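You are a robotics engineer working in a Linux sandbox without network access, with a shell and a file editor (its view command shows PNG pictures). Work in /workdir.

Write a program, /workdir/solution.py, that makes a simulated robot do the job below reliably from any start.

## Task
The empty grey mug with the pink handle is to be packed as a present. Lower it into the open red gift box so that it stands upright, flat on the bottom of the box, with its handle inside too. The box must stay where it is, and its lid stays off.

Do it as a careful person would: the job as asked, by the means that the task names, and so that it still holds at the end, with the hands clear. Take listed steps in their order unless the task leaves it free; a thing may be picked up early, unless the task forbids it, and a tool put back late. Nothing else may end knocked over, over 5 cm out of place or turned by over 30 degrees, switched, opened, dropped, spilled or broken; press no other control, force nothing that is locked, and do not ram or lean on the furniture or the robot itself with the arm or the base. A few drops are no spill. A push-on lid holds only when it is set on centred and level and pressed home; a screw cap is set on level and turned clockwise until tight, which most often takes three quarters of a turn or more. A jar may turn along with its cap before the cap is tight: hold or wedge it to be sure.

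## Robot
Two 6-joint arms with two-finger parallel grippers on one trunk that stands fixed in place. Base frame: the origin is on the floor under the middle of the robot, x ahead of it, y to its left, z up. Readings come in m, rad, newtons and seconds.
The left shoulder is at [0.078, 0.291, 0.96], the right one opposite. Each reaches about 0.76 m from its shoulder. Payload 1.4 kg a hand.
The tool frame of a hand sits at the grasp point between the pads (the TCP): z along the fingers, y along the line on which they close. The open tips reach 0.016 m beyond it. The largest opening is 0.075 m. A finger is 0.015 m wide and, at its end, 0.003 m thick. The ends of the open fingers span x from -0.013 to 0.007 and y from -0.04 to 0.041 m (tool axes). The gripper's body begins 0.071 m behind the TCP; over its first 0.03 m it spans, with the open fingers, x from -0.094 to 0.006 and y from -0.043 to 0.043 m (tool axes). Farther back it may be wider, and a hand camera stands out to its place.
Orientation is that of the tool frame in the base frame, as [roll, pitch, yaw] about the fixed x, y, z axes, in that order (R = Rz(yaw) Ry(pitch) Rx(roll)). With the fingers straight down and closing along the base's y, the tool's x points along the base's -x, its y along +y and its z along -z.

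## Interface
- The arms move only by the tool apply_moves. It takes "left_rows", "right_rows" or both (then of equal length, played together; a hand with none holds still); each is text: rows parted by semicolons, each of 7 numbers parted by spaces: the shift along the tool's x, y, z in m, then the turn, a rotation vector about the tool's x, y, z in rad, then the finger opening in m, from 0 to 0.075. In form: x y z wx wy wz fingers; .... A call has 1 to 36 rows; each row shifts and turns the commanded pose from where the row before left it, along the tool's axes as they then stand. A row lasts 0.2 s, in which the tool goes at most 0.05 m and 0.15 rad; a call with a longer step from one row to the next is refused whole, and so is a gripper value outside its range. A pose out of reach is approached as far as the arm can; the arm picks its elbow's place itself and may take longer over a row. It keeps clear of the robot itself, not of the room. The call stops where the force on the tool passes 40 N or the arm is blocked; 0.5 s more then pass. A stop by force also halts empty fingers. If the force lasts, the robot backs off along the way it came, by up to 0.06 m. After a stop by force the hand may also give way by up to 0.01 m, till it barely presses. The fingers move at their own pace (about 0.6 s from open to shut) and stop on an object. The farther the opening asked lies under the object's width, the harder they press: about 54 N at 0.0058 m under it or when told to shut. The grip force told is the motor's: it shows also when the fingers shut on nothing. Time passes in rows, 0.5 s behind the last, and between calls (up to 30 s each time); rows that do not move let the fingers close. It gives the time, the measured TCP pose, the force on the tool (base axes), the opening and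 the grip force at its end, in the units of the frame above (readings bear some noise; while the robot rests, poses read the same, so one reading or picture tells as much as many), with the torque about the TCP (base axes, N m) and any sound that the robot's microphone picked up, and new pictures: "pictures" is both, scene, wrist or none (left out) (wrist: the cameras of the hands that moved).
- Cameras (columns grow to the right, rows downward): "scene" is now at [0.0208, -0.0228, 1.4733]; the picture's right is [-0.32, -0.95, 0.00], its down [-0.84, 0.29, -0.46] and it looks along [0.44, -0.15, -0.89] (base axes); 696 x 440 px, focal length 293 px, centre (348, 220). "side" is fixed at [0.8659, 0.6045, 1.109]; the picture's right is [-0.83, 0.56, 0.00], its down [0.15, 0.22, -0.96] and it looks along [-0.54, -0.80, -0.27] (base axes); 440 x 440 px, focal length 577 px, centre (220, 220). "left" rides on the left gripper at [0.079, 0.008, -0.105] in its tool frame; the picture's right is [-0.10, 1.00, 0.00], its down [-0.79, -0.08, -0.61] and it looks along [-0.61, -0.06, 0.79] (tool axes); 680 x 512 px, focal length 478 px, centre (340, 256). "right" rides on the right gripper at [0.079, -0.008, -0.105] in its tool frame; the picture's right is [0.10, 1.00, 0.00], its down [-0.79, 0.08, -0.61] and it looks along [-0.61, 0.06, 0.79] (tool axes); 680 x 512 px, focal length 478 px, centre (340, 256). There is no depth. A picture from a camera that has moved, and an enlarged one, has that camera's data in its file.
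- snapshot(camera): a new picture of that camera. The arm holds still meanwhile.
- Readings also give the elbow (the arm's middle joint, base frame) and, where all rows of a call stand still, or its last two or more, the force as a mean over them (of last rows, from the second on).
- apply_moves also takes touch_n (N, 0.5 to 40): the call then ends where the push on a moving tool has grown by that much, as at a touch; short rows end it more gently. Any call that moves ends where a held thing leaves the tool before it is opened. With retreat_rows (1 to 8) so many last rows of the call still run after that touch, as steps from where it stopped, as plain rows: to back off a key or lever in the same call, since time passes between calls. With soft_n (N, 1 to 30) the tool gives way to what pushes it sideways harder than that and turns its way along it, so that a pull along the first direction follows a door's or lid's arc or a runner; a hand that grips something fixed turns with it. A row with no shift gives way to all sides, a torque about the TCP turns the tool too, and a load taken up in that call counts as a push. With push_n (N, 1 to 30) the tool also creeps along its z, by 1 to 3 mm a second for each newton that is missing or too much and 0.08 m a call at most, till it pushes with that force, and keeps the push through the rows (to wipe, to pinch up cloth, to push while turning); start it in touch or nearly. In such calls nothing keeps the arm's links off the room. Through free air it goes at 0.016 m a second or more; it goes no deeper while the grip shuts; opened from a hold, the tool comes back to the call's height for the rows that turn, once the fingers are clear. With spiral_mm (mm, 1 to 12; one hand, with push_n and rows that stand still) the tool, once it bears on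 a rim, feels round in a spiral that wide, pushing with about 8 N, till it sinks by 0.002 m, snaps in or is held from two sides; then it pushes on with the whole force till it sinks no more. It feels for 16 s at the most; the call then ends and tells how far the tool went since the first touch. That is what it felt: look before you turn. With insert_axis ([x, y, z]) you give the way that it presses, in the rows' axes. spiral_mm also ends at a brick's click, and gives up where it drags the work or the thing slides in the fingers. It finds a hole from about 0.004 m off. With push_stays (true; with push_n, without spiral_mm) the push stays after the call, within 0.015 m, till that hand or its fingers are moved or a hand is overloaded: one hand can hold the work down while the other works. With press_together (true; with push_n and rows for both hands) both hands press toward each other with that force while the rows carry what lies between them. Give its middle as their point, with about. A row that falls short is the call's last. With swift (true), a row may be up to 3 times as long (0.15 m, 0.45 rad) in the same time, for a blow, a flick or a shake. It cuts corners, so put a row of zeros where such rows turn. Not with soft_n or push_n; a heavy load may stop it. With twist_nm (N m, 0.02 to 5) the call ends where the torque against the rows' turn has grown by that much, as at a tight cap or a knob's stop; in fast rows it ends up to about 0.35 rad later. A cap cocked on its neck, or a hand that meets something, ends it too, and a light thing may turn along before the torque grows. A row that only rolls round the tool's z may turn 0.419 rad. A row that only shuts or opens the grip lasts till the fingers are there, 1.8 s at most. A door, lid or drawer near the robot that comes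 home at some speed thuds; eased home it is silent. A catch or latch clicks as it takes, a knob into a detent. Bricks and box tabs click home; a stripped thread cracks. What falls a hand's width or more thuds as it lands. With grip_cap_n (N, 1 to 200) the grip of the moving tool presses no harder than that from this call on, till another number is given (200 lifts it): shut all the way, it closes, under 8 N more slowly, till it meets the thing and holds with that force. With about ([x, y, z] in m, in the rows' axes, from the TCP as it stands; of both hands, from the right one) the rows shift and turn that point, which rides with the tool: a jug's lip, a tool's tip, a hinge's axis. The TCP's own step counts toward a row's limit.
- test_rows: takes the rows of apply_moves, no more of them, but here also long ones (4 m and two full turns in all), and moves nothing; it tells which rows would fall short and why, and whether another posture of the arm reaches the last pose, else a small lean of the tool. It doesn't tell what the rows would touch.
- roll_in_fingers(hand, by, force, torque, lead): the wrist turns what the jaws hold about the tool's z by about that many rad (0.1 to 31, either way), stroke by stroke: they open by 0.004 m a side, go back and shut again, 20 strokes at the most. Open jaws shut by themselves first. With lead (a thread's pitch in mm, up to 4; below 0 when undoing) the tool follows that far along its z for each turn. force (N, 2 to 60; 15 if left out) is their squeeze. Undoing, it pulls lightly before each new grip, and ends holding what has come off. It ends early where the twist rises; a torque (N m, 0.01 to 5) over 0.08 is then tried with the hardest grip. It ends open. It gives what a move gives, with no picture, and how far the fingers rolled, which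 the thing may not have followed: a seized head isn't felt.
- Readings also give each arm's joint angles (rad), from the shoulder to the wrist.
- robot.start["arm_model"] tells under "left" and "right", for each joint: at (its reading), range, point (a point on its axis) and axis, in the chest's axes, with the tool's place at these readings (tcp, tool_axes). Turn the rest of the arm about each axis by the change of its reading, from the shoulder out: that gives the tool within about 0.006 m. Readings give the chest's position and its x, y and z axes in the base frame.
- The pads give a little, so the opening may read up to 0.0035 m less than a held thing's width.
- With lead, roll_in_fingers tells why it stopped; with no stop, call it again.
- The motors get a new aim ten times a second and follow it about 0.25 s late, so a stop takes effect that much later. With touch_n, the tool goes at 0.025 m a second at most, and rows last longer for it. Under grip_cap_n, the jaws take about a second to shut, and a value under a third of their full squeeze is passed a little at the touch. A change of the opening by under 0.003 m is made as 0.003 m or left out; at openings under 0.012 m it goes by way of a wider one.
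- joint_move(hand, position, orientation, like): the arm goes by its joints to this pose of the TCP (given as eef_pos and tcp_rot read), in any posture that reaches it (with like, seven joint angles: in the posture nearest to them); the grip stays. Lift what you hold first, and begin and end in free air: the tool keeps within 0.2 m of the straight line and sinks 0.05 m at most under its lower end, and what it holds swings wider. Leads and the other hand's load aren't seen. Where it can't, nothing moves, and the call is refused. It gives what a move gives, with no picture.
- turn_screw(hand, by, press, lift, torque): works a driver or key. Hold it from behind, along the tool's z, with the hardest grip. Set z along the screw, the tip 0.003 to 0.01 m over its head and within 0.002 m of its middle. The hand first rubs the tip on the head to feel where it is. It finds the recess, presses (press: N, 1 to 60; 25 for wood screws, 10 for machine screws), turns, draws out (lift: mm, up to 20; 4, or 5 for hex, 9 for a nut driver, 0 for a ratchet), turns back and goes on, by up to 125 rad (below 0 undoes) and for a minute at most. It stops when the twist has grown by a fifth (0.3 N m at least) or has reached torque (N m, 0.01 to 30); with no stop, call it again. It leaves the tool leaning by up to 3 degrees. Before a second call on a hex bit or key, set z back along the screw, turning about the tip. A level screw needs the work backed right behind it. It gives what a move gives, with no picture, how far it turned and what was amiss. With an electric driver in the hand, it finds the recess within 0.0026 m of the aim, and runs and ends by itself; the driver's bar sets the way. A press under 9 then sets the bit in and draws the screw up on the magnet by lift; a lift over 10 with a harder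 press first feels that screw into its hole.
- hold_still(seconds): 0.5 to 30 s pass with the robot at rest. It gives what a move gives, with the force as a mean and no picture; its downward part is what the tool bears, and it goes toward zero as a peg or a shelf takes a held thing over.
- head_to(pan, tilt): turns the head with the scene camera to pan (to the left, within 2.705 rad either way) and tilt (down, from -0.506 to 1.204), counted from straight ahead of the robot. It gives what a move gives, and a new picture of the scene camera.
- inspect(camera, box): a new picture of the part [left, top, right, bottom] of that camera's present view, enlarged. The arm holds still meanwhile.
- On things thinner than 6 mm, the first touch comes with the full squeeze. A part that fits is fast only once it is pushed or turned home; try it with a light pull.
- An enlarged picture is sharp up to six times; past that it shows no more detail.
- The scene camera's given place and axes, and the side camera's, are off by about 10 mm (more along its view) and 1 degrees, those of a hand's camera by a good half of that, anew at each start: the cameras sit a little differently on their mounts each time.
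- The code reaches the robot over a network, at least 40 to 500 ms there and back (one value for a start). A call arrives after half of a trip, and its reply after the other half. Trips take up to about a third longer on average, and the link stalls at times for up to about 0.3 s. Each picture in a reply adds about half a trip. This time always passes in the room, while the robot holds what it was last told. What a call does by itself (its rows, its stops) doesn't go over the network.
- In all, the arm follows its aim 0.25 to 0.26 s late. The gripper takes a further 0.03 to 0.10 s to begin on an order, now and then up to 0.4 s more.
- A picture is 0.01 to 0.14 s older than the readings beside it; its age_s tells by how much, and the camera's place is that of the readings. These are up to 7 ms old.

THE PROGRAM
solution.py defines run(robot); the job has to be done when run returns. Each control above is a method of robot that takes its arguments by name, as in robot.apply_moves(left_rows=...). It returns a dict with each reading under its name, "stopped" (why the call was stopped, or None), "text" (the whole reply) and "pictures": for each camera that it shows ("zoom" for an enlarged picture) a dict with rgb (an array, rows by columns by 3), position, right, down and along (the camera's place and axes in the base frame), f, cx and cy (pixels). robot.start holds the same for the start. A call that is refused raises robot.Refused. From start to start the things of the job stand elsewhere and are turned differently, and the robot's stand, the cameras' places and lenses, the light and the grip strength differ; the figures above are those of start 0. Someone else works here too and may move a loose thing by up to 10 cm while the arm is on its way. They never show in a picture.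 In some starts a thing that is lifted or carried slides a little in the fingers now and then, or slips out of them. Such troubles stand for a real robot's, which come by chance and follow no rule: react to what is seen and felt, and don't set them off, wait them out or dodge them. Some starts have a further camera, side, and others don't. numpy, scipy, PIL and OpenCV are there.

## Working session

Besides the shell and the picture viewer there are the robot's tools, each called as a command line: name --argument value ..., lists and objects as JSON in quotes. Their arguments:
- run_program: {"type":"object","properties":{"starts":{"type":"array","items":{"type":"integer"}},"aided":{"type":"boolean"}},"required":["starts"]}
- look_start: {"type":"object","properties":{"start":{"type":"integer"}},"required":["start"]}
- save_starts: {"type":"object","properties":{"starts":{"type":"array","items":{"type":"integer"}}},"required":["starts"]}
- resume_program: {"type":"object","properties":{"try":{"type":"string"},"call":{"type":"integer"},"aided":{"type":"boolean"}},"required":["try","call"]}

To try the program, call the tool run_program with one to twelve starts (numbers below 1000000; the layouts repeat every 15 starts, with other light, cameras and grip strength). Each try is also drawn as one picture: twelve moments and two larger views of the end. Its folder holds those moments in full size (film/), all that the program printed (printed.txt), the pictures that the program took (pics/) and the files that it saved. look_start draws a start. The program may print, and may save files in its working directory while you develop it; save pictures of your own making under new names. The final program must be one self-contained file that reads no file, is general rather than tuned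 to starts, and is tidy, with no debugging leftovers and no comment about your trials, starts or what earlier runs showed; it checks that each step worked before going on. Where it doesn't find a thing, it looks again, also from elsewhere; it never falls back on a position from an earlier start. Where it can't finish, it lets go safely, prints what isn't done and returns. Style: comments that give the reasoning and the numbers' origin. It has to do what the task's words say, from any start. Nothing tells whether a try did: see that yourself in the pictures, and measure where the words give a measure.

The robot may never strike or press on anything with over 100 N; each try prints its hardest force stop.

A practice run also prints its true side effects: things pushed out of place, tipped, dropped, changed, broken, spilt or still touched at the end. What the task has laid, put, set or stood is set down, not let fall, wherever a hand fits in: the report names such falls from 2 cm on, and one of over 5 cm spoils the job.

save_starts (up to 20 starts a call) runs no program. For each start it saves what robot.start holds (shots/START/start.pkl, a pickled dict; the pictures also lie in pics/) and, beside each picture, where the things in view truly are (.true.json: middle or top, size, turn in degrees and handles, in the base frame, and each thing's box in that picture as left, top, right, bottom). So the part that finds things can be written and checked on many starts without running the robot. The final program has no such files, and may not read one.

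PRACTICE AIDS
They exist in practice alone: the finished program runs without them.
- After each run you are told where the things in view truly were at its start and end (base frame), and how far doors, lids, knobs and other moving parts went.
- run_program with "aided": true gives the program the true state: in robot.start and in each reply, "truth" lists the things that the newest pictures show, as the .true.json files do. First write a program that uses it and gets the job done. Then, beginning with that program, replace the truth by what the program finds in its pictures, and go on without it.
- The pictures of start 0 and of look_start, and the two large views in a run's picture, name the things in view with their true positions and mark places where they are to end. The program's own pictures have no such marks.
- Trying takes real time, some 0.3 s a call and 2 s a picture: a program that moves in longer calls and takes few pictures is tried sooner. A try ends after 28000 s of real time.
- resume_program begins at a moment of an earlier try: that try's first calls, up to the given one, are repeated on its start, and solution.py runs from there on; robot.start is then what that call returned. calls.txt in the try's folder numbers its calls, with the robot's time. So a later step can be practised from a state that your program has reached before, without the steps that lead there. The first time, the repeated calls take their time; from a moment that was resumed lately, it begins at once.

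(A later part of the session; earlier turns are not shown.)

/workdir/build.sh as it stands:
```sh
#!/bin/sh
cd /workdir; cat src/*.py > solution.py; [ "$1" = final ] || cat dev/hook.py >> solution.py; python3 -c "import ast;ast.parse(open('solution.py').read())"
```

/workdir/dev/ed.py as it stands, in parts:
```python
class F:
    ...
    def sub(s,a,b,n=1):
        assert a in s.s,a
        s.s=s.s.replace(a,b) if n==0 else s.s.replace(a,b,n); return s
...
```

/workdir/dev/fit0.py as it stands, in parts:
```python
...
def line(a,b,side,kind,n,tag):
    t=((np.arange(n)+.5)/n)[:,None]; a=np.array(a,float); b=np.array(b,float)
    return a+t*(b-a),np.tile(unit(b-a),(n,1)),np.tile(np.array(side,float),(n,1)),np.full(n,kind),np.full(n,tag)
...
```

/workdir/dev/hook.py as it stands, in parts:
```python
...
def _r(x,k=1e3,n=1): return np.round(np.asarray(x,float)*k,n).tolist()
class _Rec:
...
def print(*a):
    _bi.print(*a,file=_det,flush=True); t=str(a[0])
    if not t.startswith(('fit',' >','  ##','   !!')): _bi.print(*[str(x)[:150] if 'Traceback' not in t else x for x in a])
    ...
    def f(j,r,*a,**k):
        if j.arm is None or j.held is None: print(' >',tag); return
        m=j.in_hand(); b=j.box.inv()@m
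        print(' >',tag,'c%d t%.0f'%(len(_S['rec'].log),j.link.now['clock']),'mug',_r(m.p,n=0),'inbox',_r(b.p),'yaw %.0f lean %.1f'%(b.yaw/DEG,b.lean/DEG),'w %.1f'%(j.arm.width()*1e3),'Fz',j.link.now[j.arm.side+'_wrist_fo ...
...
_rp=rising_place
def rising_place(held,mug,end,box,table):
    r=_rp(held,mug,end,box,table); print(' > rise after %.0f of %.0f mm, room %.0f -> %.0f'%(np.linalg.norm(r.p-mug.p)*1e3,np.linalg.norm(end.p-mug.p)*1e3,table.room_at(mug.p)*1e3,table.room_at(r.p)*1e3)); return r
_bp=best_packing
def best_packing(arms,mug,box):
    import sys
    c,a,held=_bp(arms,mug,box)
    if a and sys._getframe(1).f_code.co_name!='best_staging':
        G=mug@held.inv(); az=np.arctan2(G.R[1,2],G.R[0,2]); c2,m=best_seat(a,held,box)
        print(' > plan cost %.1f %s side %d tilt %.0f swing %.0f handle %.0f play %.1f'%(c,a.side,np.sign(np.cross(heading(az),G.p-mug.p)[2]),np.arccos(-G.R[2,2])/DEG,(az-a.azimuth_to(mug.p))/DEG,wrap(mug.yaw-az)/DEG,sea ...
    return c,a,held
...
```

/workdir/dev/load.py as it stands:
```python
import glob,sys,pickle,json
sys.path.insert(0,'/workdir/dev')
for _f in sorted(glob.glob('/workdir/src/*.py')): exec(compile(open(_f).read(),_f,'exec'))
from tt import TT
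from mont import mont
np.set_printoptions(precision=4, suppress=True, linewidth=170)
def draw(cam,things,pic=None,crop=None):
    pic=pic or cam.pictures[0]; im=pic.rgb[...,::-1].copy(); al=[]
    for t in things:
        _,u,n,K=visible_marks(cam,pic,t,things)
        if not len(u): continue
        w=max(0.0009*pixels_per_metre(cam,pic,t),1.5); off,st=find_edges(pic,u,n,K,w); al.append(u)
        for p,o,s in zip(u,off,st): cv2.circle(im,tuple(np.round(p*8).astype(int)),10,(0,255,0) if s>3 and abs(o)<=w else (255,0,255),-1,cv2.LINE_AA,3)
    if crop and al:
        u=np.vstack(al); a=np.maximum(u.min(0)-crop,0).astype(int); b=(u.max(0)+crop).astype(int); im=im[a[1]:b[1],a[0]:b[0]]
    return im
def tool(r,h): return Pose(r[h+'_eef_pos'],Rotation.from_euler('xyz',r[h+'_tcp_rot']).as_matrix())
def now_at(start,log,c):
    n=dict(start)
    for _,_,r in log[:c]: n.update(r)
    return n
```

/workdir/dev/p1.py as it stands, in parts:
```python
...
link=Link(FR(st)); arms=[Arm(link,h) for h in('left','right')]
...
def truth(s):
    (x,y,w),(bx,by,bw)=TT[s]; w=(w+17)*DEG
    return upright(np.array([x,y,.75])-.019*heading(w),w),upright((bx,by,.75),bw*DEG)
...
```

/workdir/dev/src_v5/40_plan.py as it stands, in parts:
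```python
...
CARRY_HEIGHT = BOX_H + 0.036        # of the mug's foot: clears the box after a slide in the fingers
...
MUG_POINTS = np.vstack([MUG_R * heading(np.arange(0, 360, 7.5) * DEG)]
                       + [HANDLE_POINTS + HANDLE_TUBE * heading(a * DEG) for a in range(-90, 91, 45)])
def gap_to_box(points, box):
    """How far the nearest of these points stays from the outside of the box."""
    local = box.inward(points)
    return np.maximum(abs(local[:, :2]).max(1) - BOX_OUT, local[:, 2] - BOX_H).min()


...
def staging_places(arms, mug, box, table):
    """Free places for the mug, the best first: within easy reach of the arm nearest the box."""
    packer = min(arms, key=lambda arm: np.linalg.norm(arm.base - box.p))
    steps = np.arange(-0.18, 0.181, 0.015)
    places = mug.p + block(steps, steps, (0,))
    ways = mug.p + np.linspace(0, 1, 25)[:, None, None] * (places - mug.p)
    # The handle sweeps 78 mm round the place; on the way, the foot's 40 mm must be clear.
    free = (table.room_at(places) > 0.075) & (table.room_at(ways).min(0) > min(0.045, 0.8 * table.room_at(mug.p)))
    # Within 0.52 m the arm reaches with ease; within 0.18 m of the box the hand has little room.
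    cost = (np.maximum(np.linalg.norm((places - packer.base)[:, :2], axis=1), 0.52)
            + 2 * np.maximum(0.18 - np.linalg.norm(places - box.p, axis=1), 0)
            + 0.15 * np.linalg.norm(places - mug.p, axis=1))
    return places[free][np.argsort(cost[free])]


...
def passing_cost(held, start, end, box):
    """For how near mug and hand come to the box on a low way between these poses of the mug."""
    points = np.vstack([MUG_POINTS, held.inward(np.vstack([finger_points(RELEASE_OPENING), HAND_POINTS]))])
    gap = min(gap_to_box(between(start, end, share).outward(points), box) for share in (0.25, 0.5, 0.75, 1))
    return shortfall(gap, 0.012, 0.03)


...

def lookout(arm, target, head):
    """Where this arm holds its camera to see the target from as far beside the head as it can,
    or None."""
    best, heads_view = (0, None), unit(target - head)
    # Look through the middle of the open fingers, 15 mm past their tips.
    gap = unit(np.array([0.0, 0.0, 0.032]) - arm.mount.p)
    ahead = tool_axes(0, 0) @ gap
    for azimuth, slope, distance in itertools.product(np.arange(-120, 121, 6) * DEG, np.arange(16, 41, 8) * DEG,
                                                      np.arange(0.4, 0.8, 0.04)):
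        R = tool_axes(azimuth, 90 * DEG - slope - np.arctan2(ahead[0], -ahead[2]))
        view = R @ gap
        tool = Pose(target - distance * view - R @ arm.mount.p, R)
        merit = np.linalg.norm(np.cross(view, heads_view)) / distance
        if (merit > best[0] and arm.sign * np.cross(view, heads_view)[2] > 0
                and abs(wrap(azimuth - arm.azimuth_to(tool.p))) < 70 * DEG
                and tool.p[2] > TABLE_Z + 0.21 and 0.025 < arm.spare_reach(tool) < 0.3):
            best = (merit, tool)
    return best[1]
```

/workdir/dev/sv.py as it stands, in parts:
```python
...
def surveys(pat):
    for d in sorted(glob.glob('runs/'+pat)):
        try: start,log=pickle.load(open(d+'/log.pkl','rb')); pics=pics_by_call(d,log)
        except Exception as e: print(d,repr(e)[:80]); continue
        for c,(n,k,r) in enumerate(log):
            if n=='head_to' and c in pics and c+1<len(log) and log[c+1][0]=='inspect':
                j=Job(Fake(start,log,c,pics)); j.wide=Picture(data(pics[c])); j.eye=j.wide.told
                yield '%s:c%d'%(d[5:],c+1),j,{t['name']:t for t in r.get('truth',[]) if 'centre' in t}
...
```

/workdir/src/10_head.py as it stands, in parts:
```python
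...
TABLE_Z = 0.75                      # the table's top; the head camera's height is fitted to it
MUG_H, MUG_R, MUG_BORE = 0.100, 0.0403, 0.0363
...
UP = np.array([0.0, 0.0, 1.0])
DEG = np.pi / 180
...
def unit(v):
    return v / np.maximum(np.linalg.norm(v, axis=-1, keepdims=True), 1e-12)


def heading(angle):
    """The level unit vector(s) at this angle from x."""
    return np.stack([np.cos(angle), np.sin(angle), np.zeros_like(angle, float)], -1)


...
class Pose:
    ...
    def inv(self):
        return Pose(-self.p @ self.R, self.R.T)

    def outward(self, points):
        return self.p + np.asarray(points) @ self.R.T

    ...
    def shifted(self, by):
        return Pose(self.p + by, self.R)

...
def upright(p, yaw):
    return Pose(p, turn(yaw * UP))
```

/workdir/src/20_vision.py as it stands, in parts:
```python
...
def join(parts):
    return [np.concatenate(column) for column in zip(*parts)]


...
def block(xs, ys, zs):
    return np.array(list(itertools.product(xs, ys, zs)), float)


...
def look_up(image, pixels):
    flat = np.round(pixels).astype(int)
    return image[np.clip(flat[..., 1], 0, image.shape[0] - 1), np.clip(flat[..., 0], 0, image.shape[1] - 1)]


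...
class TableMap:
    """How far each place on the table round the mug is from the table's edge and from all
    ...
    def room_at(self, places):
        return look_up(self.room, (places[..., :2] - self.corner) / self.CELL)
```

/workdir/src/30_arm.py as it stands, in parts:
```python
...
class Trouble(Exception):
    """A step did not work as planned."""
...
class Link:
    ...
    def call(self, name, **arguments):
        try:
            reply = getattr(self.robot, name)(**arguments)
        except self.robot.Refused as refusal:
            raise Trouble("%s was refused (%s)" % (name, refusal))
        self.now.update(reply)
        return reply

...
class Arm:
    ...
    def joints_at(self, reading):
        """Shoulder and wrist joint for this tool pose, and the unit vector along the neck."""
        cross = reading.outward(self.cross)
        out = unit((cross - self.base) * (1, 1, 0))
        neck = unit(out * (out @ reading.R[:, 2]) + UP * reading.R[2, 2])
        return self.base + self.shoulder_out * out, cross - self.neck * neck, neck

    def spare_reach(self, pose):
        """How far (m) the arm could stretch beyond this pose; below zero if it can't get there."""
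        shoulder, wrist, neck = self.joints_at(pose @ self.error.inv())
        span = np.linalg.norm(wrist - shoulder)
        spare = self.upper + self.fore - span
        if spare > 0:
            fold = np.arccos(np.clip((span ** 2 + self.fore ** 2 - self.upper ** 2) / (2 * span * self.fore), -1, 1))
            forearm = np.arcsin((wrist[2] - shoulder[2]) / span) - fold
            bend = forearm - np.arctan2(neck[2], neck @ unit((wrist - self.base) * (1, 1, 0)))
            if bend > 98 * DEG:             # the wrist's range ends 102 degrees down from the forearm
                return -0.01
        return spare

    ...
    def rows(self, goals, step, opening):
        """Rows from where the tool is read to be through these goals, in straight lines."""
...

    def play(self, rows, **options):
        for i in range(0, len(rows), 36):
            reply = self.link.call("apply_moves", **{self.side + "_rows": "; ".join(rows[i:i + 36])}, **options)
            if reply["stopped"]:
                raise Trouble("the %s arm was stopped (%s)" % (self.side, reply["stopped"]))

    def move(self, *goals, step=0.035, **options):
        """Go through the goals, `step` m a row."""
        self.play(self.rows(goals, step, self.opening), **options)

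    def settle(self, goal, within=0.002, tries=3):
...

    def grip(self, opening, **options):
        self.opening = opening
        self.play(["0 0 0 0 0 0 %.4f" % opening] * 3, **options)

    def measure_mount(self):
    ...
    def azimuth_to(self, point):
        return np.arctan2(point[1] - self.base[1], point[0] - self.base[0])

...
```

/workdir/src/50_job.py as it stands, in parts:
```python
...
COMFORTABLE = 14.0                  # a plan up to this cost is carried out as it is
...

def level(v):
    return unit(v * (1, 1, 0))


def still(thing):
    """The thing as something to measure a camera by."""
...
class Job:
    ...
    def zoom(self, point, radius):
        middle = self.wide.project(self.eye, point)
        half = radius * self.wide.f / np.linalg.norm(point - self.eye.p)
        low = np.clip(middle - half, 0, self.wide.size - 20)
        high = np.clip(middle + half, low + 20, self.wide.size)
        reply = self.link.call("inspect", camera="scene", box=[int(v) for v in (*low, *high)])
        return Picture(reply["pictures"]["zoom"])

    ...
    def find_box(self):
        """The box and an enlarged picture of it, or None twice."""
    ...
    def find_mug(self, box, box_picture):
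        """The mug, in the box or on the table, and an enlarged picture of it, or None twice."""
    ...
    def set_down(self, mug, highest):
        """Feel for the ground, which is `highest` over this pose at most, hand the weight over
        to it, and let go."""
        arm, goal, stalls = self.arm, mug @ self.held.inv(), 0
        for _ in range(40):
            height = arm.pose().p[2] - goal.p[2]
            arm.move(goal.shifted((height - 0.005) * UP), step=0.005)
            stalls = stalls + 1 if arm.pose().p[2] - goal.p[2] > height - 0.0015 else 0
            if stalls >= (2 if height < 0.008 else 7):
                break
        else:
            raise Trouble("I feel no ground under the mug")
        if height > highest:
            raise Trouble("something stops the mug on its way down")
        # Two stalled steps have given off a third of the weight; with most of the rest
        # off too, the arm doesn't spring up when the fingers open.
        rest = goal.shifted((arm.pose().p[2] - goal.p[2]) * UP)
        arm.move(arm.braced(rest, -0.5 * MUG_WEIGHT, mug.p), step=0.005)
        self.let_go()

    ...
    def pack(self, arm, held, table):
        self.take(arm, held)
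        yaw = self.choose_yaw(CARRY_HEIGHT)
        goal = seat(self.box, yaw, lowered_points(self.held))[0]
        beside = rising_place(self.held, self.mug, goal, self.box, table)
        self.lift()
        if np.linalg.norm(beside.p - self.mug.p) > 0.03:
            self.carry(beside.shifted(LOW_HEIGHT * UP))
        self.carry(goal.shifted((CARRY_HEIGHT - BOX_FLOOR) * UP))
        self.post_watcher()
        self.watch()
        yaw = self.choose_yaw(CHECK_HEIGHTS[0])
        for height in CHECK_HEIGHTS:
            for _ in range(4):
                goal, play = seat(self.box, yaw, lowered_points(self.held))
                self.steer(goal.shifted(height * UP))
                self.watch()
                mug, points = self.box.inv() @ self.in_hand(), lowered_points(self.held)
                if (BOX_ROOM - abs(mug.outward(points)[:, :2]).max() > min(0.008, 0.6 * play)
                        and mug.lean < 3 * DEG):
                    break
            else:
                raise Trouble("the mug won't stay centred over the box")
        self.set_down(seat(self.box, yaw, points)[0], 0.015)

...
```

```bash
cd /workdir && python3 - <<'EOF'
exec(open('dev/ed.py').read())
with F('src/30_arm.py') as f:
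    f.sub("            if bend > 98 * DEG:             # the wrist's range ends 102 degrees down from the forearm\n",
          "            if bend > 86 * DEG:             # the wrist's stop is at 102 degrees, and near it the arm shakes\n")
    f.sub('''    def play(self, rows, **options):
        for i in range(0, len(rows), 36):
            reply = self.link.call("apply_moves", **{self.side + "_rows": "; ".join(rows[i:i + 36])}, **options)
            if reply["stopped"]:
                raise Trouble("the %s arm was stopped (%s)" % (self.side, reply["stopped"]))

    def move(self, *goals, step=0.035, **options):
        """Go through the goals, `step` m a row."""
        self.play(self.rows(goals, step, self.opening), **options)
''','''    def play(self, rows, feeling=False):
        for i in range(0, len(rows), 36):
            stopped = self.link.call("apply_moves", **{self.side + "_rows": "; ".join(rows[i:i + 36])})["stopped"]
            if stopped and not (feeling and "force" in stopped):
                raise Trouble("the %s arm was stopped (%s)" % (self.side, stopped))

    def move(self, *goals, step=0.035, feeling=False):
        """Go through the goals, `step` m a row.  While `feeling` for a touch, a stop by force is no trouble."""
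        self.play(self.rows(goals, step, self.opening), feeling)
''')
    f.sub('''    def grip(self, opening, **options):
        self.opening = opening
        self.play(["0 0 0 0 0 0 %.4f" % opening] * 3, **options)
''','''    def grip(self, opening):
        self.opening = opening
        self.play(["0 0 0 0 0 0 %.4f" % opening] * 3)
''')
with F('src/20_vision.py') as f:
    f.sub('''        return look_up(self.room, (places[..., :2] - self.corner) / self.CELL)
''','''        return look_up(self.room, (places[..., :2] - self.corner) / self.CELL)

    def free_places(self, start):
        """Places to which the mug can be carried low from `start`, in a straight line."""
        steps = np.arange(-0.18, 0.181, 0.015)
        places = start + block(steps, steps, (0,))
        ways = start + np.linspace(0, 1, 25)[:, None, None] * (places - start)
        # The handle sweeps 78 mm round the place; on the way, the foot's 40 mm must be clear.
        return places[(self.room_at(places) > 0.075)
                      & (self.room_at(ways).min(0) > min(0.045, 0.8 * self.room_at(start)))]
''')
with F('src/10_head.py') as f:
    f.sub('''def heading(angle):''','''def level(v):
    return unit(v * (1, 1, 0))


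def heading(angle):''')
with F('src/50_job.py') as f:
    f.sub('''def level(v):
    return unit(v * (1, 1, 0))


''','')
    f.sub("arm.move(goal.shifted((height - 0.005) * UP), step=0.005)","arm.move(goal.shifted((height - 0.005) * UP), step=0.005, feeling=True)")
    f.sub("rising_place(self.held, self.mug, goal, self.box, table)","rising_place(arm, self.held, self.mug, self.box, table)")
    f.sub("if np.linalg.norm(beside.p - self.mug.p) > 0.03:","if np.linalg.norm(beside.p - self.mug.p) > 0.02:")
s=open('src/30_arm.py').read()
s=s.replace("unit((cross - self.base) * (1, 1, 0))","level(cross - self.base)").replace("unit((wrist - self.base) * (1, 1, 0))","level(wrist - self.base)")
open('src/30_arm.py','w').write(s)
s=open('src/40_plan.py').read()
a=s.index("    steps = np.arange(-0.18, 0.181, 0.015)"); b=s.index("    # Within 0.52 m the arm")
s=s[:a]+"    places = table.free_places(mug.p)\n"+s[b:]
s=s.replace("return places[free][np.argsort(cost[free])]","return places[np.argsort(cost)]")
a=s.index("def rising_place"); b=s.index("def lookout")
s=s[:a]+'''def rising_place(arm, held, mug, box, table):
    """Where the mug is best raised to go over the box's rim; up to there it is carried low.
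    Held off its middle, a mug that slips swings towards the pinch and lands about its own
    radius that way, so that side needs room too: 5 cm to the box, the table's edge and all else."""
    aside, options = MUG_R * level(held.inv().p), []
    for place in [mug.p, *table.free_places(mug.p)]:
        pose = upright(place, mug.yaw + arm.azimuth_to(place) - arm.azimuth_to(mug.p))
        gaps = np.array([gap_to_box(pose.outward(np.vstack([MUG_POINTS, MUG_POINTS + aside])), box),
                         table.room_at(pose.outward(aside)) - MUG_R])
        cost = (np.linalg.norm(place - box.p) + 0.4 * np.linalg.norm(place - mug.p)     # the high and the low way
                + 3 * np.maximum(0.05 - gaps, 0).sum())
        options.append((cost, pose))
    spare = min(arm.spare_reach(mug @ held.inv()), 0.04)
    for _, pose in sorted(options, key=lambda option: option[0]):
        tool = pose @ held.inv()
        if (min(arm.spare_reach(tool), arm.spare_reach(tool.shifted(CARRY_HEIGHT * UP))) >= spare - 0.005
                and passing_cost(held, mug, pose, box) <= max(3, passing_cost(held, mug, mug, box))):
            return pose
    return mug


'''+s[b:]
open('src/40_plan.py','w').write(s)
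s=open('dev/hook.py').read()
a=s.index("def rising_place"); b=s.index("_bp=best_packing")
s=s[:a]+'''def rising_place(arm,held,mug,box,table):
    r=_rp(arm,held,mug,box,table); aside=MUG_R*level(held.inv().p)
    g=lambda q:'gap %.0f/%.0f room %.0f/%.0f spare %.0f'%(gap_to_box(q.outward(MUG_POINTS),box)*1e3,gap_to_box(q.outward(MUG_POINTS+aside),box)*1e3,table.room_at(q.p)*1e3,table.room_at(q.outward(aside))*1e3,arm.spare_reach(q@held.inv())*1e3)
    print(' > rise at',_r((r.p-mug.p)[:2],n=0),'to box %.0f -> %.0f'%(np.linalg.norm(box.p-mug.p)*1e3,np.linalg.norm(box.p-r.p)*1e3),g(mug),'->',g(r)); return r
'''+s[b:]
open('dev/hook.py','w').write(s)
EOF
./build.sh; cat dev/p1.py; grep -n "(1, 1, 0)" src/*.py
```

```text
exec(open('dev/load.py').read())
import time
class FR:
    def __init__(s,st): s.start=st
st=pickle.load(open('shots/0/start.pkl','rb'))
link=Link(FR(st)); arms=[Arm(link,h) for h in('left','right')]
for a in arms: a.mount=a.reading().inv()@Picture(st['pictures'][a.side]).told
def describe(arms,mug,box):
    t=time.time(); c,a,held=best_packing(arms,mug,box)
    if a is None: return 'none %.1fs'%(time.time()-t)
    G=mug@held.inv(); tilt=np.arccos(-G.R[2,2]); az=np.arctan2(G.R[1,2],G.R[0,2]); c2,m=best_seat(a,held,box); T=m@held.inv(); az2=np.arctan2(T.R[1,2],T.R[0,2])
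    return 'cost %5.1f (%4.1f) %5s side %2d tilt %2.0f swing %3.0f %3.0f handle %4.0f play %.1f spare %.0f %.0f gap %.0f  %.1fs'%(c,c2,a.side,np.sign(np.cross(heading(az),G.p-mug.p)[2]),tilt/DEG,(az-a.azimuth_to(mug.p))/DEG,(az2-a.azimuth_to(box.p))/DEG,wrap(mug.yaw-az)/DEG,seat(box,m.yaw,lowered_points(held))[1]*1e3,a.spare_reach(G.shifted(CARRY_HEIGHT*UP))*1e3,a.spare_reach(T.shifted(CARRY_HEIGHT*UP))*1e3,gap_to_box(T.outward(HAND_POINTS),box)*1e3,time.time()-t)
def truth(s):
    (x,y,w),(bx,by,bw)=TT[s]; w=(w+17)*DEG
    return upright(np.array([x,y,.75])-.019*heading(w),w),upright((bx,by,.75),bw*DEG)
if __name__=='__main__':
  for s in TT: print(s,describe(arms,*truth(s)))
src/10_head.py:44:    return unit(v * (1, 1, 0))
```

```bash
cd /workdir && cat > dev/rp.py <<'EOF'
__name__='x'
exec(open('dev/p1.py').read()); exec(open('dev/sv.py').read())
head=np.array([0.03,-0.01,1.48])
for s in TT:
    mug,box=truth(s); o=''
    for a in arms:
        t=box.p+0.11*UP; p=lookout(a,t,head)
        if p is None: o+=' none'; continue
        c=(p@a.mount).p; o+='  %s d %.2f ang %.0f spare %.0f'%(a.side,np.linalg.norm(t-c),np.arccos(unit(t-c)@unit(t-head))/DEG,a.spare_reach(p)*1e3)
    print(s,o)
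for tag,j,T in surveys(sys.argv[1]):
    try:
        j.box,bp=j.find_box(); j.mug,mp=j.find_mug(j.box,bp)
        if j.mug is None or np.linalg.norm(j.mug.p-j.box.p)<.06: continue
        j.box.p[2]=j.mug.p[2]=(j.box.p[2]+j.mug.p[2])/2; dz=(TABLE_Z-j.box.p[2])*UP; j.eye=j.eye.shifted(dz); j.box=upright(j.box.p+dz,j.box.yaw); j.mug=upright(j.mug.p+dz,j.mug.yaw)
        table=TableMap(j.head(j.zoom(j.mug.p,.27)),j.mug,j.box)
    except Exception as e: continue
    c,arm,held=best_packing(j.arms,j.mug,j.box)
    if c>COMFORTABLE+6: continue
    mug,box=j.mug,j.box; t=time.time(); r=rising_place(arm,held,mug,box,table); aside=MUG_R*level(held.inv().p)
    g=lambda q:'gap %3.0f/%3.0f room %3.0f/%3.0f spare %3.0f'%(gap_to_box(q.outward(MUG_POINTS),box)*1e3,gap_to_box(q.outward(MUG_POINTS+aside),box)*1e3,table.room_at(q.p)*1e3,table.room_at(q.outward(aside))*1e3,arm.spare_reach(q@held.inv())*1e3)
    print('%-13s %5s'%(tag,arm.side),'%4.0f %4.0f'%tuple((r.p-mug.p)[:2]*1e3),'box %.0f -> %.0f'%(np.linalg.norm(box.p-mug.p)*1e3,np.linalg.norm(box.p-r.p)*1e3),g(mug),'->',g(r),'%.1fs'%(time.time()-t))
EOF
python3 dev/rp.py '01[34]_start[3456][0-8]' 2>&1 | cut -c1-170
```

```text
0   left d 0.40 ang 57 spare 54  right d 0.40 ang 64 spare 71
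1   left d 0.40 ang 56 spare 26  right d 0.40 ang 61 spare 73
2   left d 0.44 ang 55 spare 51  right d 0.40 ang 59 spare 89
3   left d 0.48 ang 39 spare 29  right d 0.40 ang 58 spare 76
4   left d 0.44 ang 55 spare 55  right d 0.40 ang 60 spare 42
5   left d 0.44 ang 61 spare 28  right d 0.40 ang 58 spare 58
6   left d 0.44 ang 62 spare 42  right d 0.40 ang 61 spare 94
7   left d 0.44 ang 65 spare 48  right d 0.40 ang 62 spare 130
8   left d 0.40 ang 59 spare 50  right d 0.40 ang 62 spare 121
9   left d 0.44 ang 62 spare 30  right d 0.40 ang 60 spare 86
10   left d 0.44 ang 51 spare 46  right d 0.44 ang 63 spare 40
11   left d 0.40 ang 56 spare 53  right d 0.40 ang 62 spare 48
12   left d 0.44 ang 58 spare 50  right d 0.40 ang 61 spare 68
13   left d 0.44 ang 56 spare 63  right d 0.40 ang 63 spare 72
14   left d 0.44 ang 56 spare 61  right d 0.40 ang 63 spare 112
013_start32:c5 right  105 -180 box 364 -> 160 gap 232/259 room  55/ 24 spare  84 -> gap  52/ 88 room  93/129 spare 105 0.0s
013_start33:c5 right   45 -135 box 379 -> 238 gap 211/171 room  56/ 84 spare  98 -> gap  83/ 51 room 102/105 spare 108 0.0s
013_start35:c5 right   30  -45 box 211 -> 162 gap 103/137 room  87/ 63 spare  69 -> gap  57/ 92 room 117/ 96 spare  69 0.0s
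013_start37:c5 right   30 -135 box 315 -> 178 gap 184/223 room  80/ 51 spare  80 -> gap  52/ 93 room 108/ 87 spare 145 0.0s
013_start41:c5  left  105    0 box 193 -> 200 gap  49/  9 room  63/ 75 spare 182 -> gap  90/ 50 room  80/115 spare  83 0.0s
013_start42:c5 right   15  -15 box 177 -> 160 gap  71/104 room  81/ 60 spare  81 -> gap  55/ 90 room  97/ 78 spare  75 0.0s
013_start43:c5 right    0    0 box 229 -> 229 gap  84/ 52 room  81/102 spare  73 -> gap  84/ 52 room  81/102 spare  73 0.0s
013_start43:c53 right  -15   15 box 187 -> 202 gap  50/ 15 room  93/105 spare  73 -> gap  71/ 32 room  78/ 90 spare  79 0.0s
013_start47:c5 right  105 -180 box 364 -> 159 gap 232/260 room  55/ 24 spare  83 -> gap  51/ 87 room  93/129 spare 103 0.0s
013_start48:c5 right   45 -135 box 378 -> 237 gap 210/170 room  55/ 84 spare  93 -> gap  85/ 51 room  99/105 spare 107 0.0s
013_start52:c5 right   30 -135 box 315 -> 177 gap 183/223 room  81/ 52 spare  76 -> gap  53/ 93 room 105/ 87 spare 143 0.0s
014_start43:c5 right    0    0 box 229 -> 229 gap  84/ 52 room  81/100 spare  72 -> gap  84/ 52 room  81/100 spare  72 0.0s
014_start53:c5 right  -30   30 box 164 -> 191 gap  23/ 49 room 147/126 spare  80 -> gap  50/ 90 room 117/ 93 spare  85 0.0s
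014_start53:c25  left   15  -15 box 175 -> 169 gap  49/ 85 room 129/110 spare 104 -> gap  52/ 89 room 111/105 spare  84 0.0s
014_start54:c5 right  -15   15 box 194 -> 211 gap  53/ 16 room 102/117 spare  73 -> gap  72/ 35 room  87/102 spare  76 0.0s
014_start54:c14 right  -75   45 box 192 -> 243 gap  18/  7 room 153/142 spare  54 -> gap  89/ 49 room  81/102 spare  88 0.0s
014_start55:c39 right    0   15 box 215 -> 228 gap  75/ 35 room  87/114 spare  88 -> gap  84/ 44 room  87/114 spare  80 0.0s
014_start56:c5  left  105    0 box 193 -> 200 gap  50/ 10 room  63/ 75 spare 184 -> gap  91/ 51 room  82/115 spare  85 0.0s
014_start57:c5 right   15  -30 box 177 -> 145 gap  71/103 room  81/ 57 spare  81 -> gap  41/ 75 room  96/ 75 spare  82 0.0s
014_start57:c17 right    0  -75 box 237 -> 162 gap 131/162 room 120/ 90 spare  57 -> gap  56/ 89 room 120/ 96 spare  95 0.0s
014_start57:c52 right    0    0 box 142 -> 142 gap  37/ 72 room  96/ 79 spare  81 -> gap  37/ 72 room  96/ 79 spare  81 0.0s
014_start58:c5 right    0    0 box 229 -> 229 gap  88/ 52 room  81/ 96 spare  75 -> gap  88/ 52 room  81/ 96 spare  75 0.0s
014_start60:c4  left  -15  -15 box 234 -> 215 gap 105/ 65 room 114/147 spare 118 -> gap  86/ 54 room 129/142 spare 127 0.0s
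014_start60:c13 right    0    0 box 139 -> 139 gap  22/ 35 room 132/111 spare  74 -> gap  22/ 35 room 132/111 spare  74 0.0s
014_start60:c31  left  -15   15 box 222 -> 237 gap  58/ 33 room 107/106 spare 165 -> gap  78/ 49 room  93/ 94 spare 183 0.0s
014_start61:c5  left  -75  -30 box 226 -> 182 gap  51/ 85 room  95/ 60 spare  74 -> gap  45/ 62 room  87/ 90 spare 135 0.0s
014_start62:c5 right  105 -180 box 364 -> 160 gap 233/257 room  54/ 21 spare  85 -> gap  52/ 86 room  93/126 spare 114 0.0s
014_start63:c5 right   45 -135 box 378 -> 238 gap 210/170 room  57/ 84 spare 101 -> gap  83/ 50 room 102/102 spare 110 0.0s
014_start63:c17 right   15 -135 box 457 -> 322 gap 242/210 room  96/123 spare  75 -> gap 138/110 room 112/102 spare 126 0.0s
```

run_program --starts '[64,65,66,67,68,69,70,71,72,73,74,76]' --aided true

```text
start 64: the program ran to its end; ended at 168 s after 115 calls; force stops 0; side effects: none; picture: runs/019_start64/film.png
truly, at the start (base frame, m): mug middle [0.634, 0.052, 0.8], turned -112.0 degrees; gift box middle [0.653, -0.156, 0.798], turned -41.0 degrees; box lid middle [0.64, 0.38, 0.776], turned -90.0 degrees; pen pot middle [0.701, -0.35, 0.799], turned -90.0 degrees
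truly, at the end (base frame, m): mug middle [0.652, -0.16, 0.804], turned -105.0 degrees
truly, parts that move: stapler arm turns from 0 (shut) to 9 (open) degrees: -0 at the start, -0 to -0 on the way, -0 at the end; ink pad lid turns from 0 (shut) to 180 (open) degrees: 180 at the start, 180 to 180 on the way, 180 at the end; kitchen scale tare button slides from 0 (shut) to 2 (open) mm: -0 at the start, -0 to -0 on the way, -0 at the end; punch button slides from 0 (shut) to 6 (open) mm: -0 at the start, -0 to -0 on the way, -0 at the end
Starting over: the mug is no longer under the hand.
Done: the mug stands in the box, handle inside, and the hands are clear.
calls 115 cpu 15

start 65: the program ran to its end; ended at 113 s after 85 calls; force stops 0; side effects: none; picture: runs/019_start65/film.png
truly, at the start (base frame, m): mug middle [0.617, 0.091, 0.8], turned 33.0 degrees; box lid middle [0.64, 0.33, 0.776], turned -90.0 degrees; gift box middle [0.643, -0.128, 0.798], turned -88.0 degrees
truly, at the end (base frame, m): mug middle [0.658, -0.13, 0.804], turned 28.0 degrees
truly, parts that move: stapler arm turns from 0 (shut) to 9 (open) degrees: -0 at the start, -0 to -0 on the way, -0 at the end; ink pad lid turns from 0 (shut) to 180 (open) degrees: 180 at the start, 180 to 180 on the way, 180 at the end
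Done: the mug stands in the box, handle inside, and the hands are clear.
calls 85 cpu 8

start 66: the program ran to its end; ended at 141 s after 101 calls; force stops 0; side effects: none; picture: runs/019_start66/film.png
truly, at the start (base frame, m): mug middle [0.632, 0.111, 0.8], turned -91.0 degrees; gift box middle [0.581, -0.166, 0.798], turned 164.0 degrees; box lid middle [0.59, 0.38, 0.776], turned -90.0 degrees; pen pot middle [0.634, -0.35, 0.799], turned -90.0 degrees
truly, at the end (base frame, m): mug middle [0.578, -0.162, 0.804], turned -172.0 degrees; box lid middle [0.59, 0.38, 0.776], turned -90.0 degrees
truly, parts that move: stapler arm turns from 0 (shut) to 9 (open) degrees: -0 at the start, -0 to -0 on the way, -0 at the end; ink pad lid turns from 0 (shut) to 180 (open) degrees: 180 at the start, 180 to 180 on the way, 180 at the end; kitchen scale tare button slides from 0 (shut) to 2 (open) mm: -0 at the start, -0 to -0 on the way, -0 at the end; punch button slides from 0 (shut) to 6 (open) mm: -0 at the start, -0 to -0 on the way, -0 at the end
Done: the mug stands in the box, handle inside, and the hands are clear.
calls 101 cpu 11

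start 67: the program ran to its end; ended at 94 s after 75 calls; force stops 0; side effects: none; picture: runs/019_start67/film.png
truly, at the start (base frame, m): mug middle [0.477, 0.16, 0.8], turned 153.0 degrees; gift box middle [0.529, -0.164, 0.798], turned 121.0 degrees; box lid middle [0.54, 0.38, 0.776], turned -90.0 degrees; pen pot middle [0.54, -0.319, 0.799], turned -90.0 degrees
truly, at the end (base frame, m): mug middle [0.528, -0.155, 0.804], turned 146.0 degrees; box lid middle [0.54, 0.38, 0.776], turned -90.0 degrees; pen pot middle [0.54, -0.319, 0.799], turned -90.0 degrees
truly, parts that move: stapler arm turns from 0 (shut) to 9 (open) degrees: -0 at the start, -0 to -0 on the way, -0 at the end; ink pad lid turns from 0 (shut) to 180 (open) degrees: 180 at the start, 180 to 180 on the way, 180 at the end
Done: the mug stands in the box, handle inside, and the hands are clear.
calls 75 cpu 9

start 68: the program ran to its end; ended at 81 s after 72 calls; force stops 0; side effects: none; picture: runs/019_start68/film.png
truly, at the start (base frame, m): mug middle [0.576, 0.069, 0.8], turned 40.0 degrees; gift box middle [0.53, -0.105, 0.798], turned -144.0 degrees; pen pot middle [0.54, -0.337, 0.799], turned -90.0 degrees; box lid middle [0.54, 0.33, 0.776], turned -90.0 degrees
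truly, at the end (base frame, m): mug middle [0.54, -0.101, 0.804], turned 61.0 degrees; pen pot middle [0.54, -0.337, 0.799], turned -90.0 degrees; box lid middle [0.54, 0.33, 0.776], turned -90.0 degrees
truly, parts that move: stapler arm turns from 0 (shut) to 9 (open) degrees: -0 at the start, -0 to -0 on the way, -0 at the end; ink pad lid turns from 0 (shut) to 180 (open) degrees: 180 at the start, 180 to 180 on the way, 180 at the end; kitchen scale tare button slides from 0 (shut) to 2 (open) mm: -0 at the start, -0 to -0 on the way, -0 at the end
Done: the mug stands in the box, handle inside, and the hands are clear.
calls 72 cpu 4

start 69: the program ran to its end; ended at 265 s after 329 calls; force stops 0; side effects: mug tipped; mug was dropped, not set down; picture: runs/019_start69/film.png
truly, at the start (base frame, m): mug middle [0.557, 0.02, 0.8], turned -127.0 degrees; gift box middle [0.595, -0.158, 0.798], turned -137.0 degrees; box lid middle [0.59, 0.33, 0.776], turned -90.0 degrees; pen pot middle [0.625, -0.4, 0.799], turned -90.0 degrees
truly, at the end (base frame, m): mug middle [0.575, -0.184, 0.791], turned 140.0 degrees
truly, parts that move: ink pad lid turns from 0 (shut) to 180 (open) degrees: 180 at the start, 180 to 180 on the way, 180 at the end; stapler arm turns from 0 (shut) to 9 (open) degrees: -0 at the start, -0 to -0 on the way, -0 at the end; kitchen scale tare button slides from 0 (shut) to 2 (open) mm: -0 at the start, -0 to -0 on the way, -0 at the end
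Starting over: the right arm was stopped (stopped in row 2 (right hand): the held thing left the tool; the commanded pose is now the measured one).
Starting over: the right arm was stopped (stopped in row 11 (right hand): the held thing left the tool; the commanded pose is now the measured one).
Starting over: I can't find the mug standing upright.
Starting over: I can't find the mug standing upright.
Starting over: I can't find the mug standing upright.
Starting over: I can't find the mug standing upright.
Starting over: I can't find the mug standing upright.
Starting over: I can't find the mug standing upright.
Starting over: I can't find the box.
Starting over: I can't find the mug standing upright.
Starting over: I can't find the mug standing upright.
Starting over: I can't find the mug standing upright.
Starting over: I can't find the mug standing upright.
Not done: the mug is not packed (I can't find the mug standing upright).
calls 329 cpu 38

start 70: the program ran to its end; ended at 242 s after 129 calls; force stops 0; side effects: none; picture: runs/019_start70/film.png
truly, at the start (base frame, m): mug middle [0.677, 0.061, 0.8], turned -70.0 degrees; gift box middle [0.703, -0.146, 0.798], turned -131.0 degrees; pen pot middle [0.64, -0.478, 0.799], turned -90.0 degrees
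truly, at the end (base frame, m): mug middle [0.705, -0.15, 0.804], turned -108.0 degrees
truly, parts that move: stapler arm turns from 0 (shut) to 9 (open) degrees: -0 at the start, -0 to -0 on the way, -0 at the end; ink pad lid turns from 0 (shut) to 180 (open) degrees: 180 at the start, 180 to 180 on the way, 180 at the end; kitchen scale tare button slides from 0 (shut) to 2 (open) mm: -0 at the start, -0 to -0 on the way, -0 at the end; punch button slides from 0 (shut) to 6 (open) mm: -0 at the start, -0 to -0 on the way, -0 at the end
Starting over: the right arm was stopped (stopped in row 5 (right hand): the held thing left the tool; the commanded pose is now the measured one).
Done: the mug stands in the box, handle inside, and the hands are clear.
calls 129 cpu 28

start 71: the program ran to its end; ended at 101 s after 77 calls; force stops 0; side effects: none; picture: runs/019_start71/film.png
truly, at the start (base frame, m): mug middle [0.566, 0.118, 0.8], turned -78.0 degrees; gift box middle [0.6, -0.055, 0.798], turned 69.0 degrees; pen pot middle [0.59, -0.377, 0.799], turned -90.0 degrees; box lid middle [0.59, 0.28, 0.776], turned -90.0 degrees
truly, at the end (base frame, m): mug middle [0.602, -0.061, 0.804], turned -90.0 degrees; pen pot middle [0.59, -0.377, 0.799], turned -90.0 degrees
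truly, parts that move: stapler arm turns from 0 (shut) to 9 (open) degrees: -0 at the start, -0 to -0 on the way, -0 at the end; ink pad lid turns from 0 (shut) to 180 (open) degrees: 180 at the start, 180 to 180 on the way, 180 at the end
Done: the mug stands in the box, handle inside, and the hands are clear.
calls 77 cpu 4

start 72: the program ran to its end; ended at 92 s after 77 calls; force stops 0; side effects: none; picture: runs/019_start72/film.png
truly, at the start (base frame, m): mug middle [0.611, 0.026, 0.8], turned 42.0 degrees; gift box middle [0.617, -0.163, 0.798], turned 1.0 degrees; box lid middle [0.64, 0.33, 0.776], turned -90.0 degrees
truly, at the end (base frame, m): mug middle [0.63, -0.162, 0.804], turned 32.0 degrees
truly, parts that move: ink pad lid turns from 0 (shut) to 180 (open) degrees: 180 at the start, 180 to 180 on the way, 180 at the end; stapler arm turns from 0 (shut) to 9 (open) degrees: -0 at the start, -0 to -0 on the way, -0 at the end
Done: the mug stands in the box, handle inside, and the hands are clear.
calls 77 cpu 7

start 73: the program ran to its end; ended at 115 s after 70 calls; force stops 0; side effects: none; picture: runs/019_start73/film.png
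truly, at the start (base frame, m): mug middle [0.612, 0.029, 0.8], turned -35.0 degrees; gift box top [0.598, -0.191, 0.754], turned 122.0 degrees; gift box middle [0.598, -0.191, 0.798], turned 122.0 degrees; box lid middle [0.64, 0.33, 0.776], turned -90.0 degrees; pen pot middle [0.712, -0.4, 0.799], turned -90.0 degrees
truly, at the end (base frame, m): mug middle [0.606, -0.197, 0.804], turned -32.0 degrees
truly, parts that move: ink pad lid turns from 0 (shut) to 180 (open) degrees: 180 at the start, 180 to 180 on the way, 180 at the end; stapler arm turns from 0 (shut) to 9 (open) degrees: -0 at the start, -0 to -0 on the way, -0 at the end
Done: the mug stands in the box, handle inside, and the hands are clear.
calls 70 cpu 4

start 74: the program ran to its end; ended at 168 s after 109 calls; force stops 0; side effects: none; picture: runs/019_start74/film.png
truly, at the start (base frame, m): mug middle [0.686, -0.023, 0.8], turned -64.0 degrees; gift box middle [0.546, -0.244, 0.798], turned 149.0 degrees
truly, at the end (base frame, m): mug middle [0.545, -0.25, 0.804], turned -100.0 degrees; pen pot middle [0.59, -0.53, 0.799], turned -90.0 degrees; gift box middle [0.546, -0.244, 0.799], turned 149.0 degrees; box lid middle [0.59, 0.33, 0.776], turned -90.0 degrees
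truly, parts that move: ink pad lid turns from 0 (shut) to 180 (open) degrees: 180 at the start, 180 to 180 on the way, 180 at the end; stapler arm turns from 0 (shut) to 9 (open) degrees: -0 at the start, -0 to -0 on the way, -0 at the end; kitchen scale tare button slides from 0 (shut) to 2 (open) mm: -0 at the start, -0 to -0 on the way, -0 at the end
Starting over: the mug is no longer under the hand.
Done: the mug stands in the box, handle inside, and the hands are clear.
calls 109 cpu 11

start 76: the program ran to its end; ended at 159 s after 116 calls; force stops 0; side effects: none; picture: runs/019_start76/film.png
truly, at the start (base frame, m): mug middle [0.667, 0.09, 0.8], turned -133.0 degrees; gift box top [0.592, -0.109, 0.754], turned -150.0 degrees; gift box middle [0.592, -0.109, 0.798], turned -150.0 degrees; pen pot middle [0.64, -0.355, 0.799], turned -90.0 degrees; box lid middle [0.64, 0.28, 0.776], turned -90.0 degrees
truly, at the end (base frame, m): mug middle [0.588, -0.11, 0.804], turned -127.0 degrees
truly, parts that move: stapler arm turns from 0 (shut) to 9 (open) degrees: -0 at the start, -0 to -0 on the way, -0 at the end; ink pad lid turns from 0 (shut) to 180 (open) degrees: 180 at the start, 180 to 180 on the way, 180 at the end
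Starting over: the mug is no longer under the hand.
Done: the mug stands in the box, handle inside, and the hands are clear.
calls 116 cpu 15
```

```bash
cd /workdir && python3 dev/so.py '019*' | cut -c1-220; python3 dev/kick.py '019*'; grep -v "^fit" runs/019_start69/detail.txt | head -22 | cut -c1-250; python3 dev/su.py '019*' | cut -c1-190
```

```text
019_start69  c24  grip#1 t+4.2 path  68 up  49 across  35 row 2/2 step 17 w [7.8 7.8 7.8] before tilt 1 foot 23 -> after ([14, 7, 0], 0)
019_start69  c45  grip#2 t+9.9 path 349 up 146 across 149 row 11/12 step 17 w [7.5 7.5 7.5] before tilt 1 foot 123 -> after ([5, -209, -9], 89)
019_start70  c55  grip#2 t+6.7 path 125 up  81 across  79 row 5/5 step 16 w [8.4 8.2 8.2] before tilt 2 foot 22 -> after ([34, 28, 0], 0)
22 grips
019_start69  up  49  toward pinch   33  forward    7  dyaw   -6 tilt 0 handtilt 51
019_start69  up 146  toward pinch   79  forward  -47  dyaw  -91 tilt 89 handtilt 55
019_start70  up  81  toward pinch   52  forward   -9  dyaw   -2 tilt 0 handtilt 68
 > survey packed False ('mug', [0.557, 0.02, 0.8], -127.0, 0, 0.75)
 > plan cost 3.6 right side -1 tilt 48 swing -16 handle -125 play 12.6
 > take c21 t28 mug [546.0, 41.0, 750.0] inbox [111.8, 157.3, 0.9] yaw -150 lean 0.0 w 7.8 Fz 0.1 spare 85 TRUE mug [556.0, 19.0] y-125 tilt 1 foot -1 box [595.0, -158.0] y-137 clear -139
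 > rise at [-15.0, 30.0] to box 193 -> 225 gap 51/14 room 105/120 spare 85 -> gap 80/42 room 90/108 spare 79
 > lift c22 t30 mug [546.0, 40.0, 766.0] inbox [111.2, 156.7, 16.7] yaw -150 lean 0.5 w 7.8 Fz -4.4 spare 80 TRUE mug [556.0, 18.0] y-125 tilt 0 foot 13 box [595.0, -158.0] y-137 clear -139
   !! 24 apply_moves stopped in row 2 (right hand): the held thing left the tool; the commanded pose is now the measured one ['stopped in row 2 (right hand): the held thing left the tool; the commanded pose is now the measured one']
  ## carry trouble: the right arm was stopped (stopped in row 2 (right hand): the held thing left the tool; the commanded pose is now the measured one)
Starting over: the right arm was stopped (stopped in row 2 (right hand): the held thing left the tool; the commanded pose is now the measured one).
 > survey packed False ('mug', [0.57, 0.026, 0.8], -131.0, 0, 0.75)
 > plan cost 5.2 right side -1 tilt 52 swing -16 handle -129 play 12.7
 > take c40 t56 mug [560.0, 47.0, 750.0] inbox [125.7, 151.3, 0.8] yaw -154 lean 0.0 w 7.5 Fz 3.9 spare 87 TRUE mug [570.0, 25.0] y-129 tilt 1 foot -1 box [595.0, -158.0] y-137 clear -133
 > rise at [-30.0, 30.0] to box 197 -> 230 gap 49/12 room 120/132 spare 87 -> gap 88/49 room 88/107 spare 93
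 > lift c41 t58 mug [557.0, 44.0, 756.0] inbox [121.7, 151.0, 6.7] yaw -155 lean 1.0 w 7.5 Fz -5.9 spare 84 TRUE mug [567.0, 22.0] y-129 tilt 0 foot 3 box [595.0, -158.0] y-137 clear -133
 > carry c43 t60 mug [533.0, 76.0, 780.0] inbox [125.9, 190.7, 30.7] yaw -150 lean 0.4 w 7.5 Fz -5.4 spare 85 off [2.9, -1.4, 4.9] TRUE mug [544.0, 52.0] y-126 tilt 1 foot 26 box [595.0, -158.0] y-137 clear -171
   !! 45 apply_moves stopped in row 11 (right hand): the held thing left the tool; the commanded pose is now the measured one ['stopped in row 11 (right hand): the held thing left the tool; the commanded pose is now the measured one']
  ## carry trouble: the right arm was stopped (stopped in row 11 (right hand): the held thing left the tool; the commanded pose is now the measured one)
Starting over: the right arm was stopped (stopped in row 11 (right hand): the held thing left the tool; the commanded pose is now the measured one).
  ## survey trouble: I can't find the mug standing upright
Starting over: I can't find the mug standing upright.
  ## survey trouble: I can't find the mug standing upright
Starting over: I can't find the mug standing upright.
  ## survey trouble: I can't find the mug standing upright
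019_start64 boxmove 1@c104 yaw 0 | maxtilt 4 | first watch tilt 3 foot 144 | inside clear [12, 12] tilt [0, 1] | watches 5 minshare 0.91 w ['8.8', '8.8'] ['8.5'] spare 24
019_start65 boxmove 1@c74 yaw 0 | maxtilt 4 | first watch tilt 4 foot 130 | inside clear [11, 12] tilt [1, 3] | watches 5 minshare 0.78 w ['7.6'] ['7.1'] spare 54
019_start66 boxmove 1@c91 yaw 0 | maxtilt 2 | first watch tilt 1 foot 129 | inside clear [12, 12] tilt [0, 0] | watches 5 minshare 0.92 w ['6.5', '6.8'] ['6.8'] spare 47
019_start67 boxmove 1@c64 yaw 0 | maxtilt 7 | first watch tilt 7 foot 129 | inside clear [9, 13, 12] tilt [3, 1, 1] | watches 6 minshare 0.77 w ['9.4'] ['7.7'] spare 64
019_start68 boxmove 1@c61 yaw 0 | maxtilt 1 | first watch tilt 1 foot 144 | inside clear [12, 12] tilt [0, 0] | watches 5 minshare 0.90 w ['7.6'] ['7.6'] spare 31
019_start69 boxmove 25@c45 yaw 8 | maxtilt 89 | first watch tilt 0 foot 0 | inside clear [] tilt [] | watches 0 minshare 0.00 w ['7.8', '7.5'] [] spare 79
019_start70 boxmove 1@c118 yaw 0 | maxtilt 5 | first watch tilt 4 foot 147 | inside clear [11, 11] tilt [0, 1] | watches 5 minshare 0.89 w ['7.2', '8.4', '9.6'] ['9.4'] spare 28
019_start71 boxmove 1@c65 yaw 0 | maxtilt 4 | first watch tilt 4 foot 140 | inside clear [12, 10] tilt [1, 1] | watches 5 minshare 0.88 w ['8.4'] ['7.3'] spare 25
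019_start72 boxmove 1@c67 yaw 0 | maxtilt 7 | first watch tilt 7 foot 123 | inside clear [11, 10] tilt [0, 1] | watches 6 minshare 0.77 w ['7.6'] ['6.2'] spare 65
019_start73 boxmove 1@c59 yaw 0 | maxtilt 3 | first watch tilt 3 foot 133 | inside clear [12, 12] tilt [0, 0] | watches 5 minshare 0.93 w ['8.4'] ['8.4'] spare 55
019_start74 boxmove 1@c98 yaw 0 | maxtilt 3 | first watch tilt 3 foot 131 | inside clear [11, 12] tilt [0, 1] | watches 5 minshare 0.87 w ['9.2', '7.6'] ['7.3'] spare 28
019_start76 boxmove 1@c106 yaw 0 | maxtilt 4 | first watch tilt 4 foot 132 | inside clear [11, 12] tilt [0, 0] | watches 5 minshare 0.90 w ['7.0', '8.2'] ['7.8'] spare 39
```

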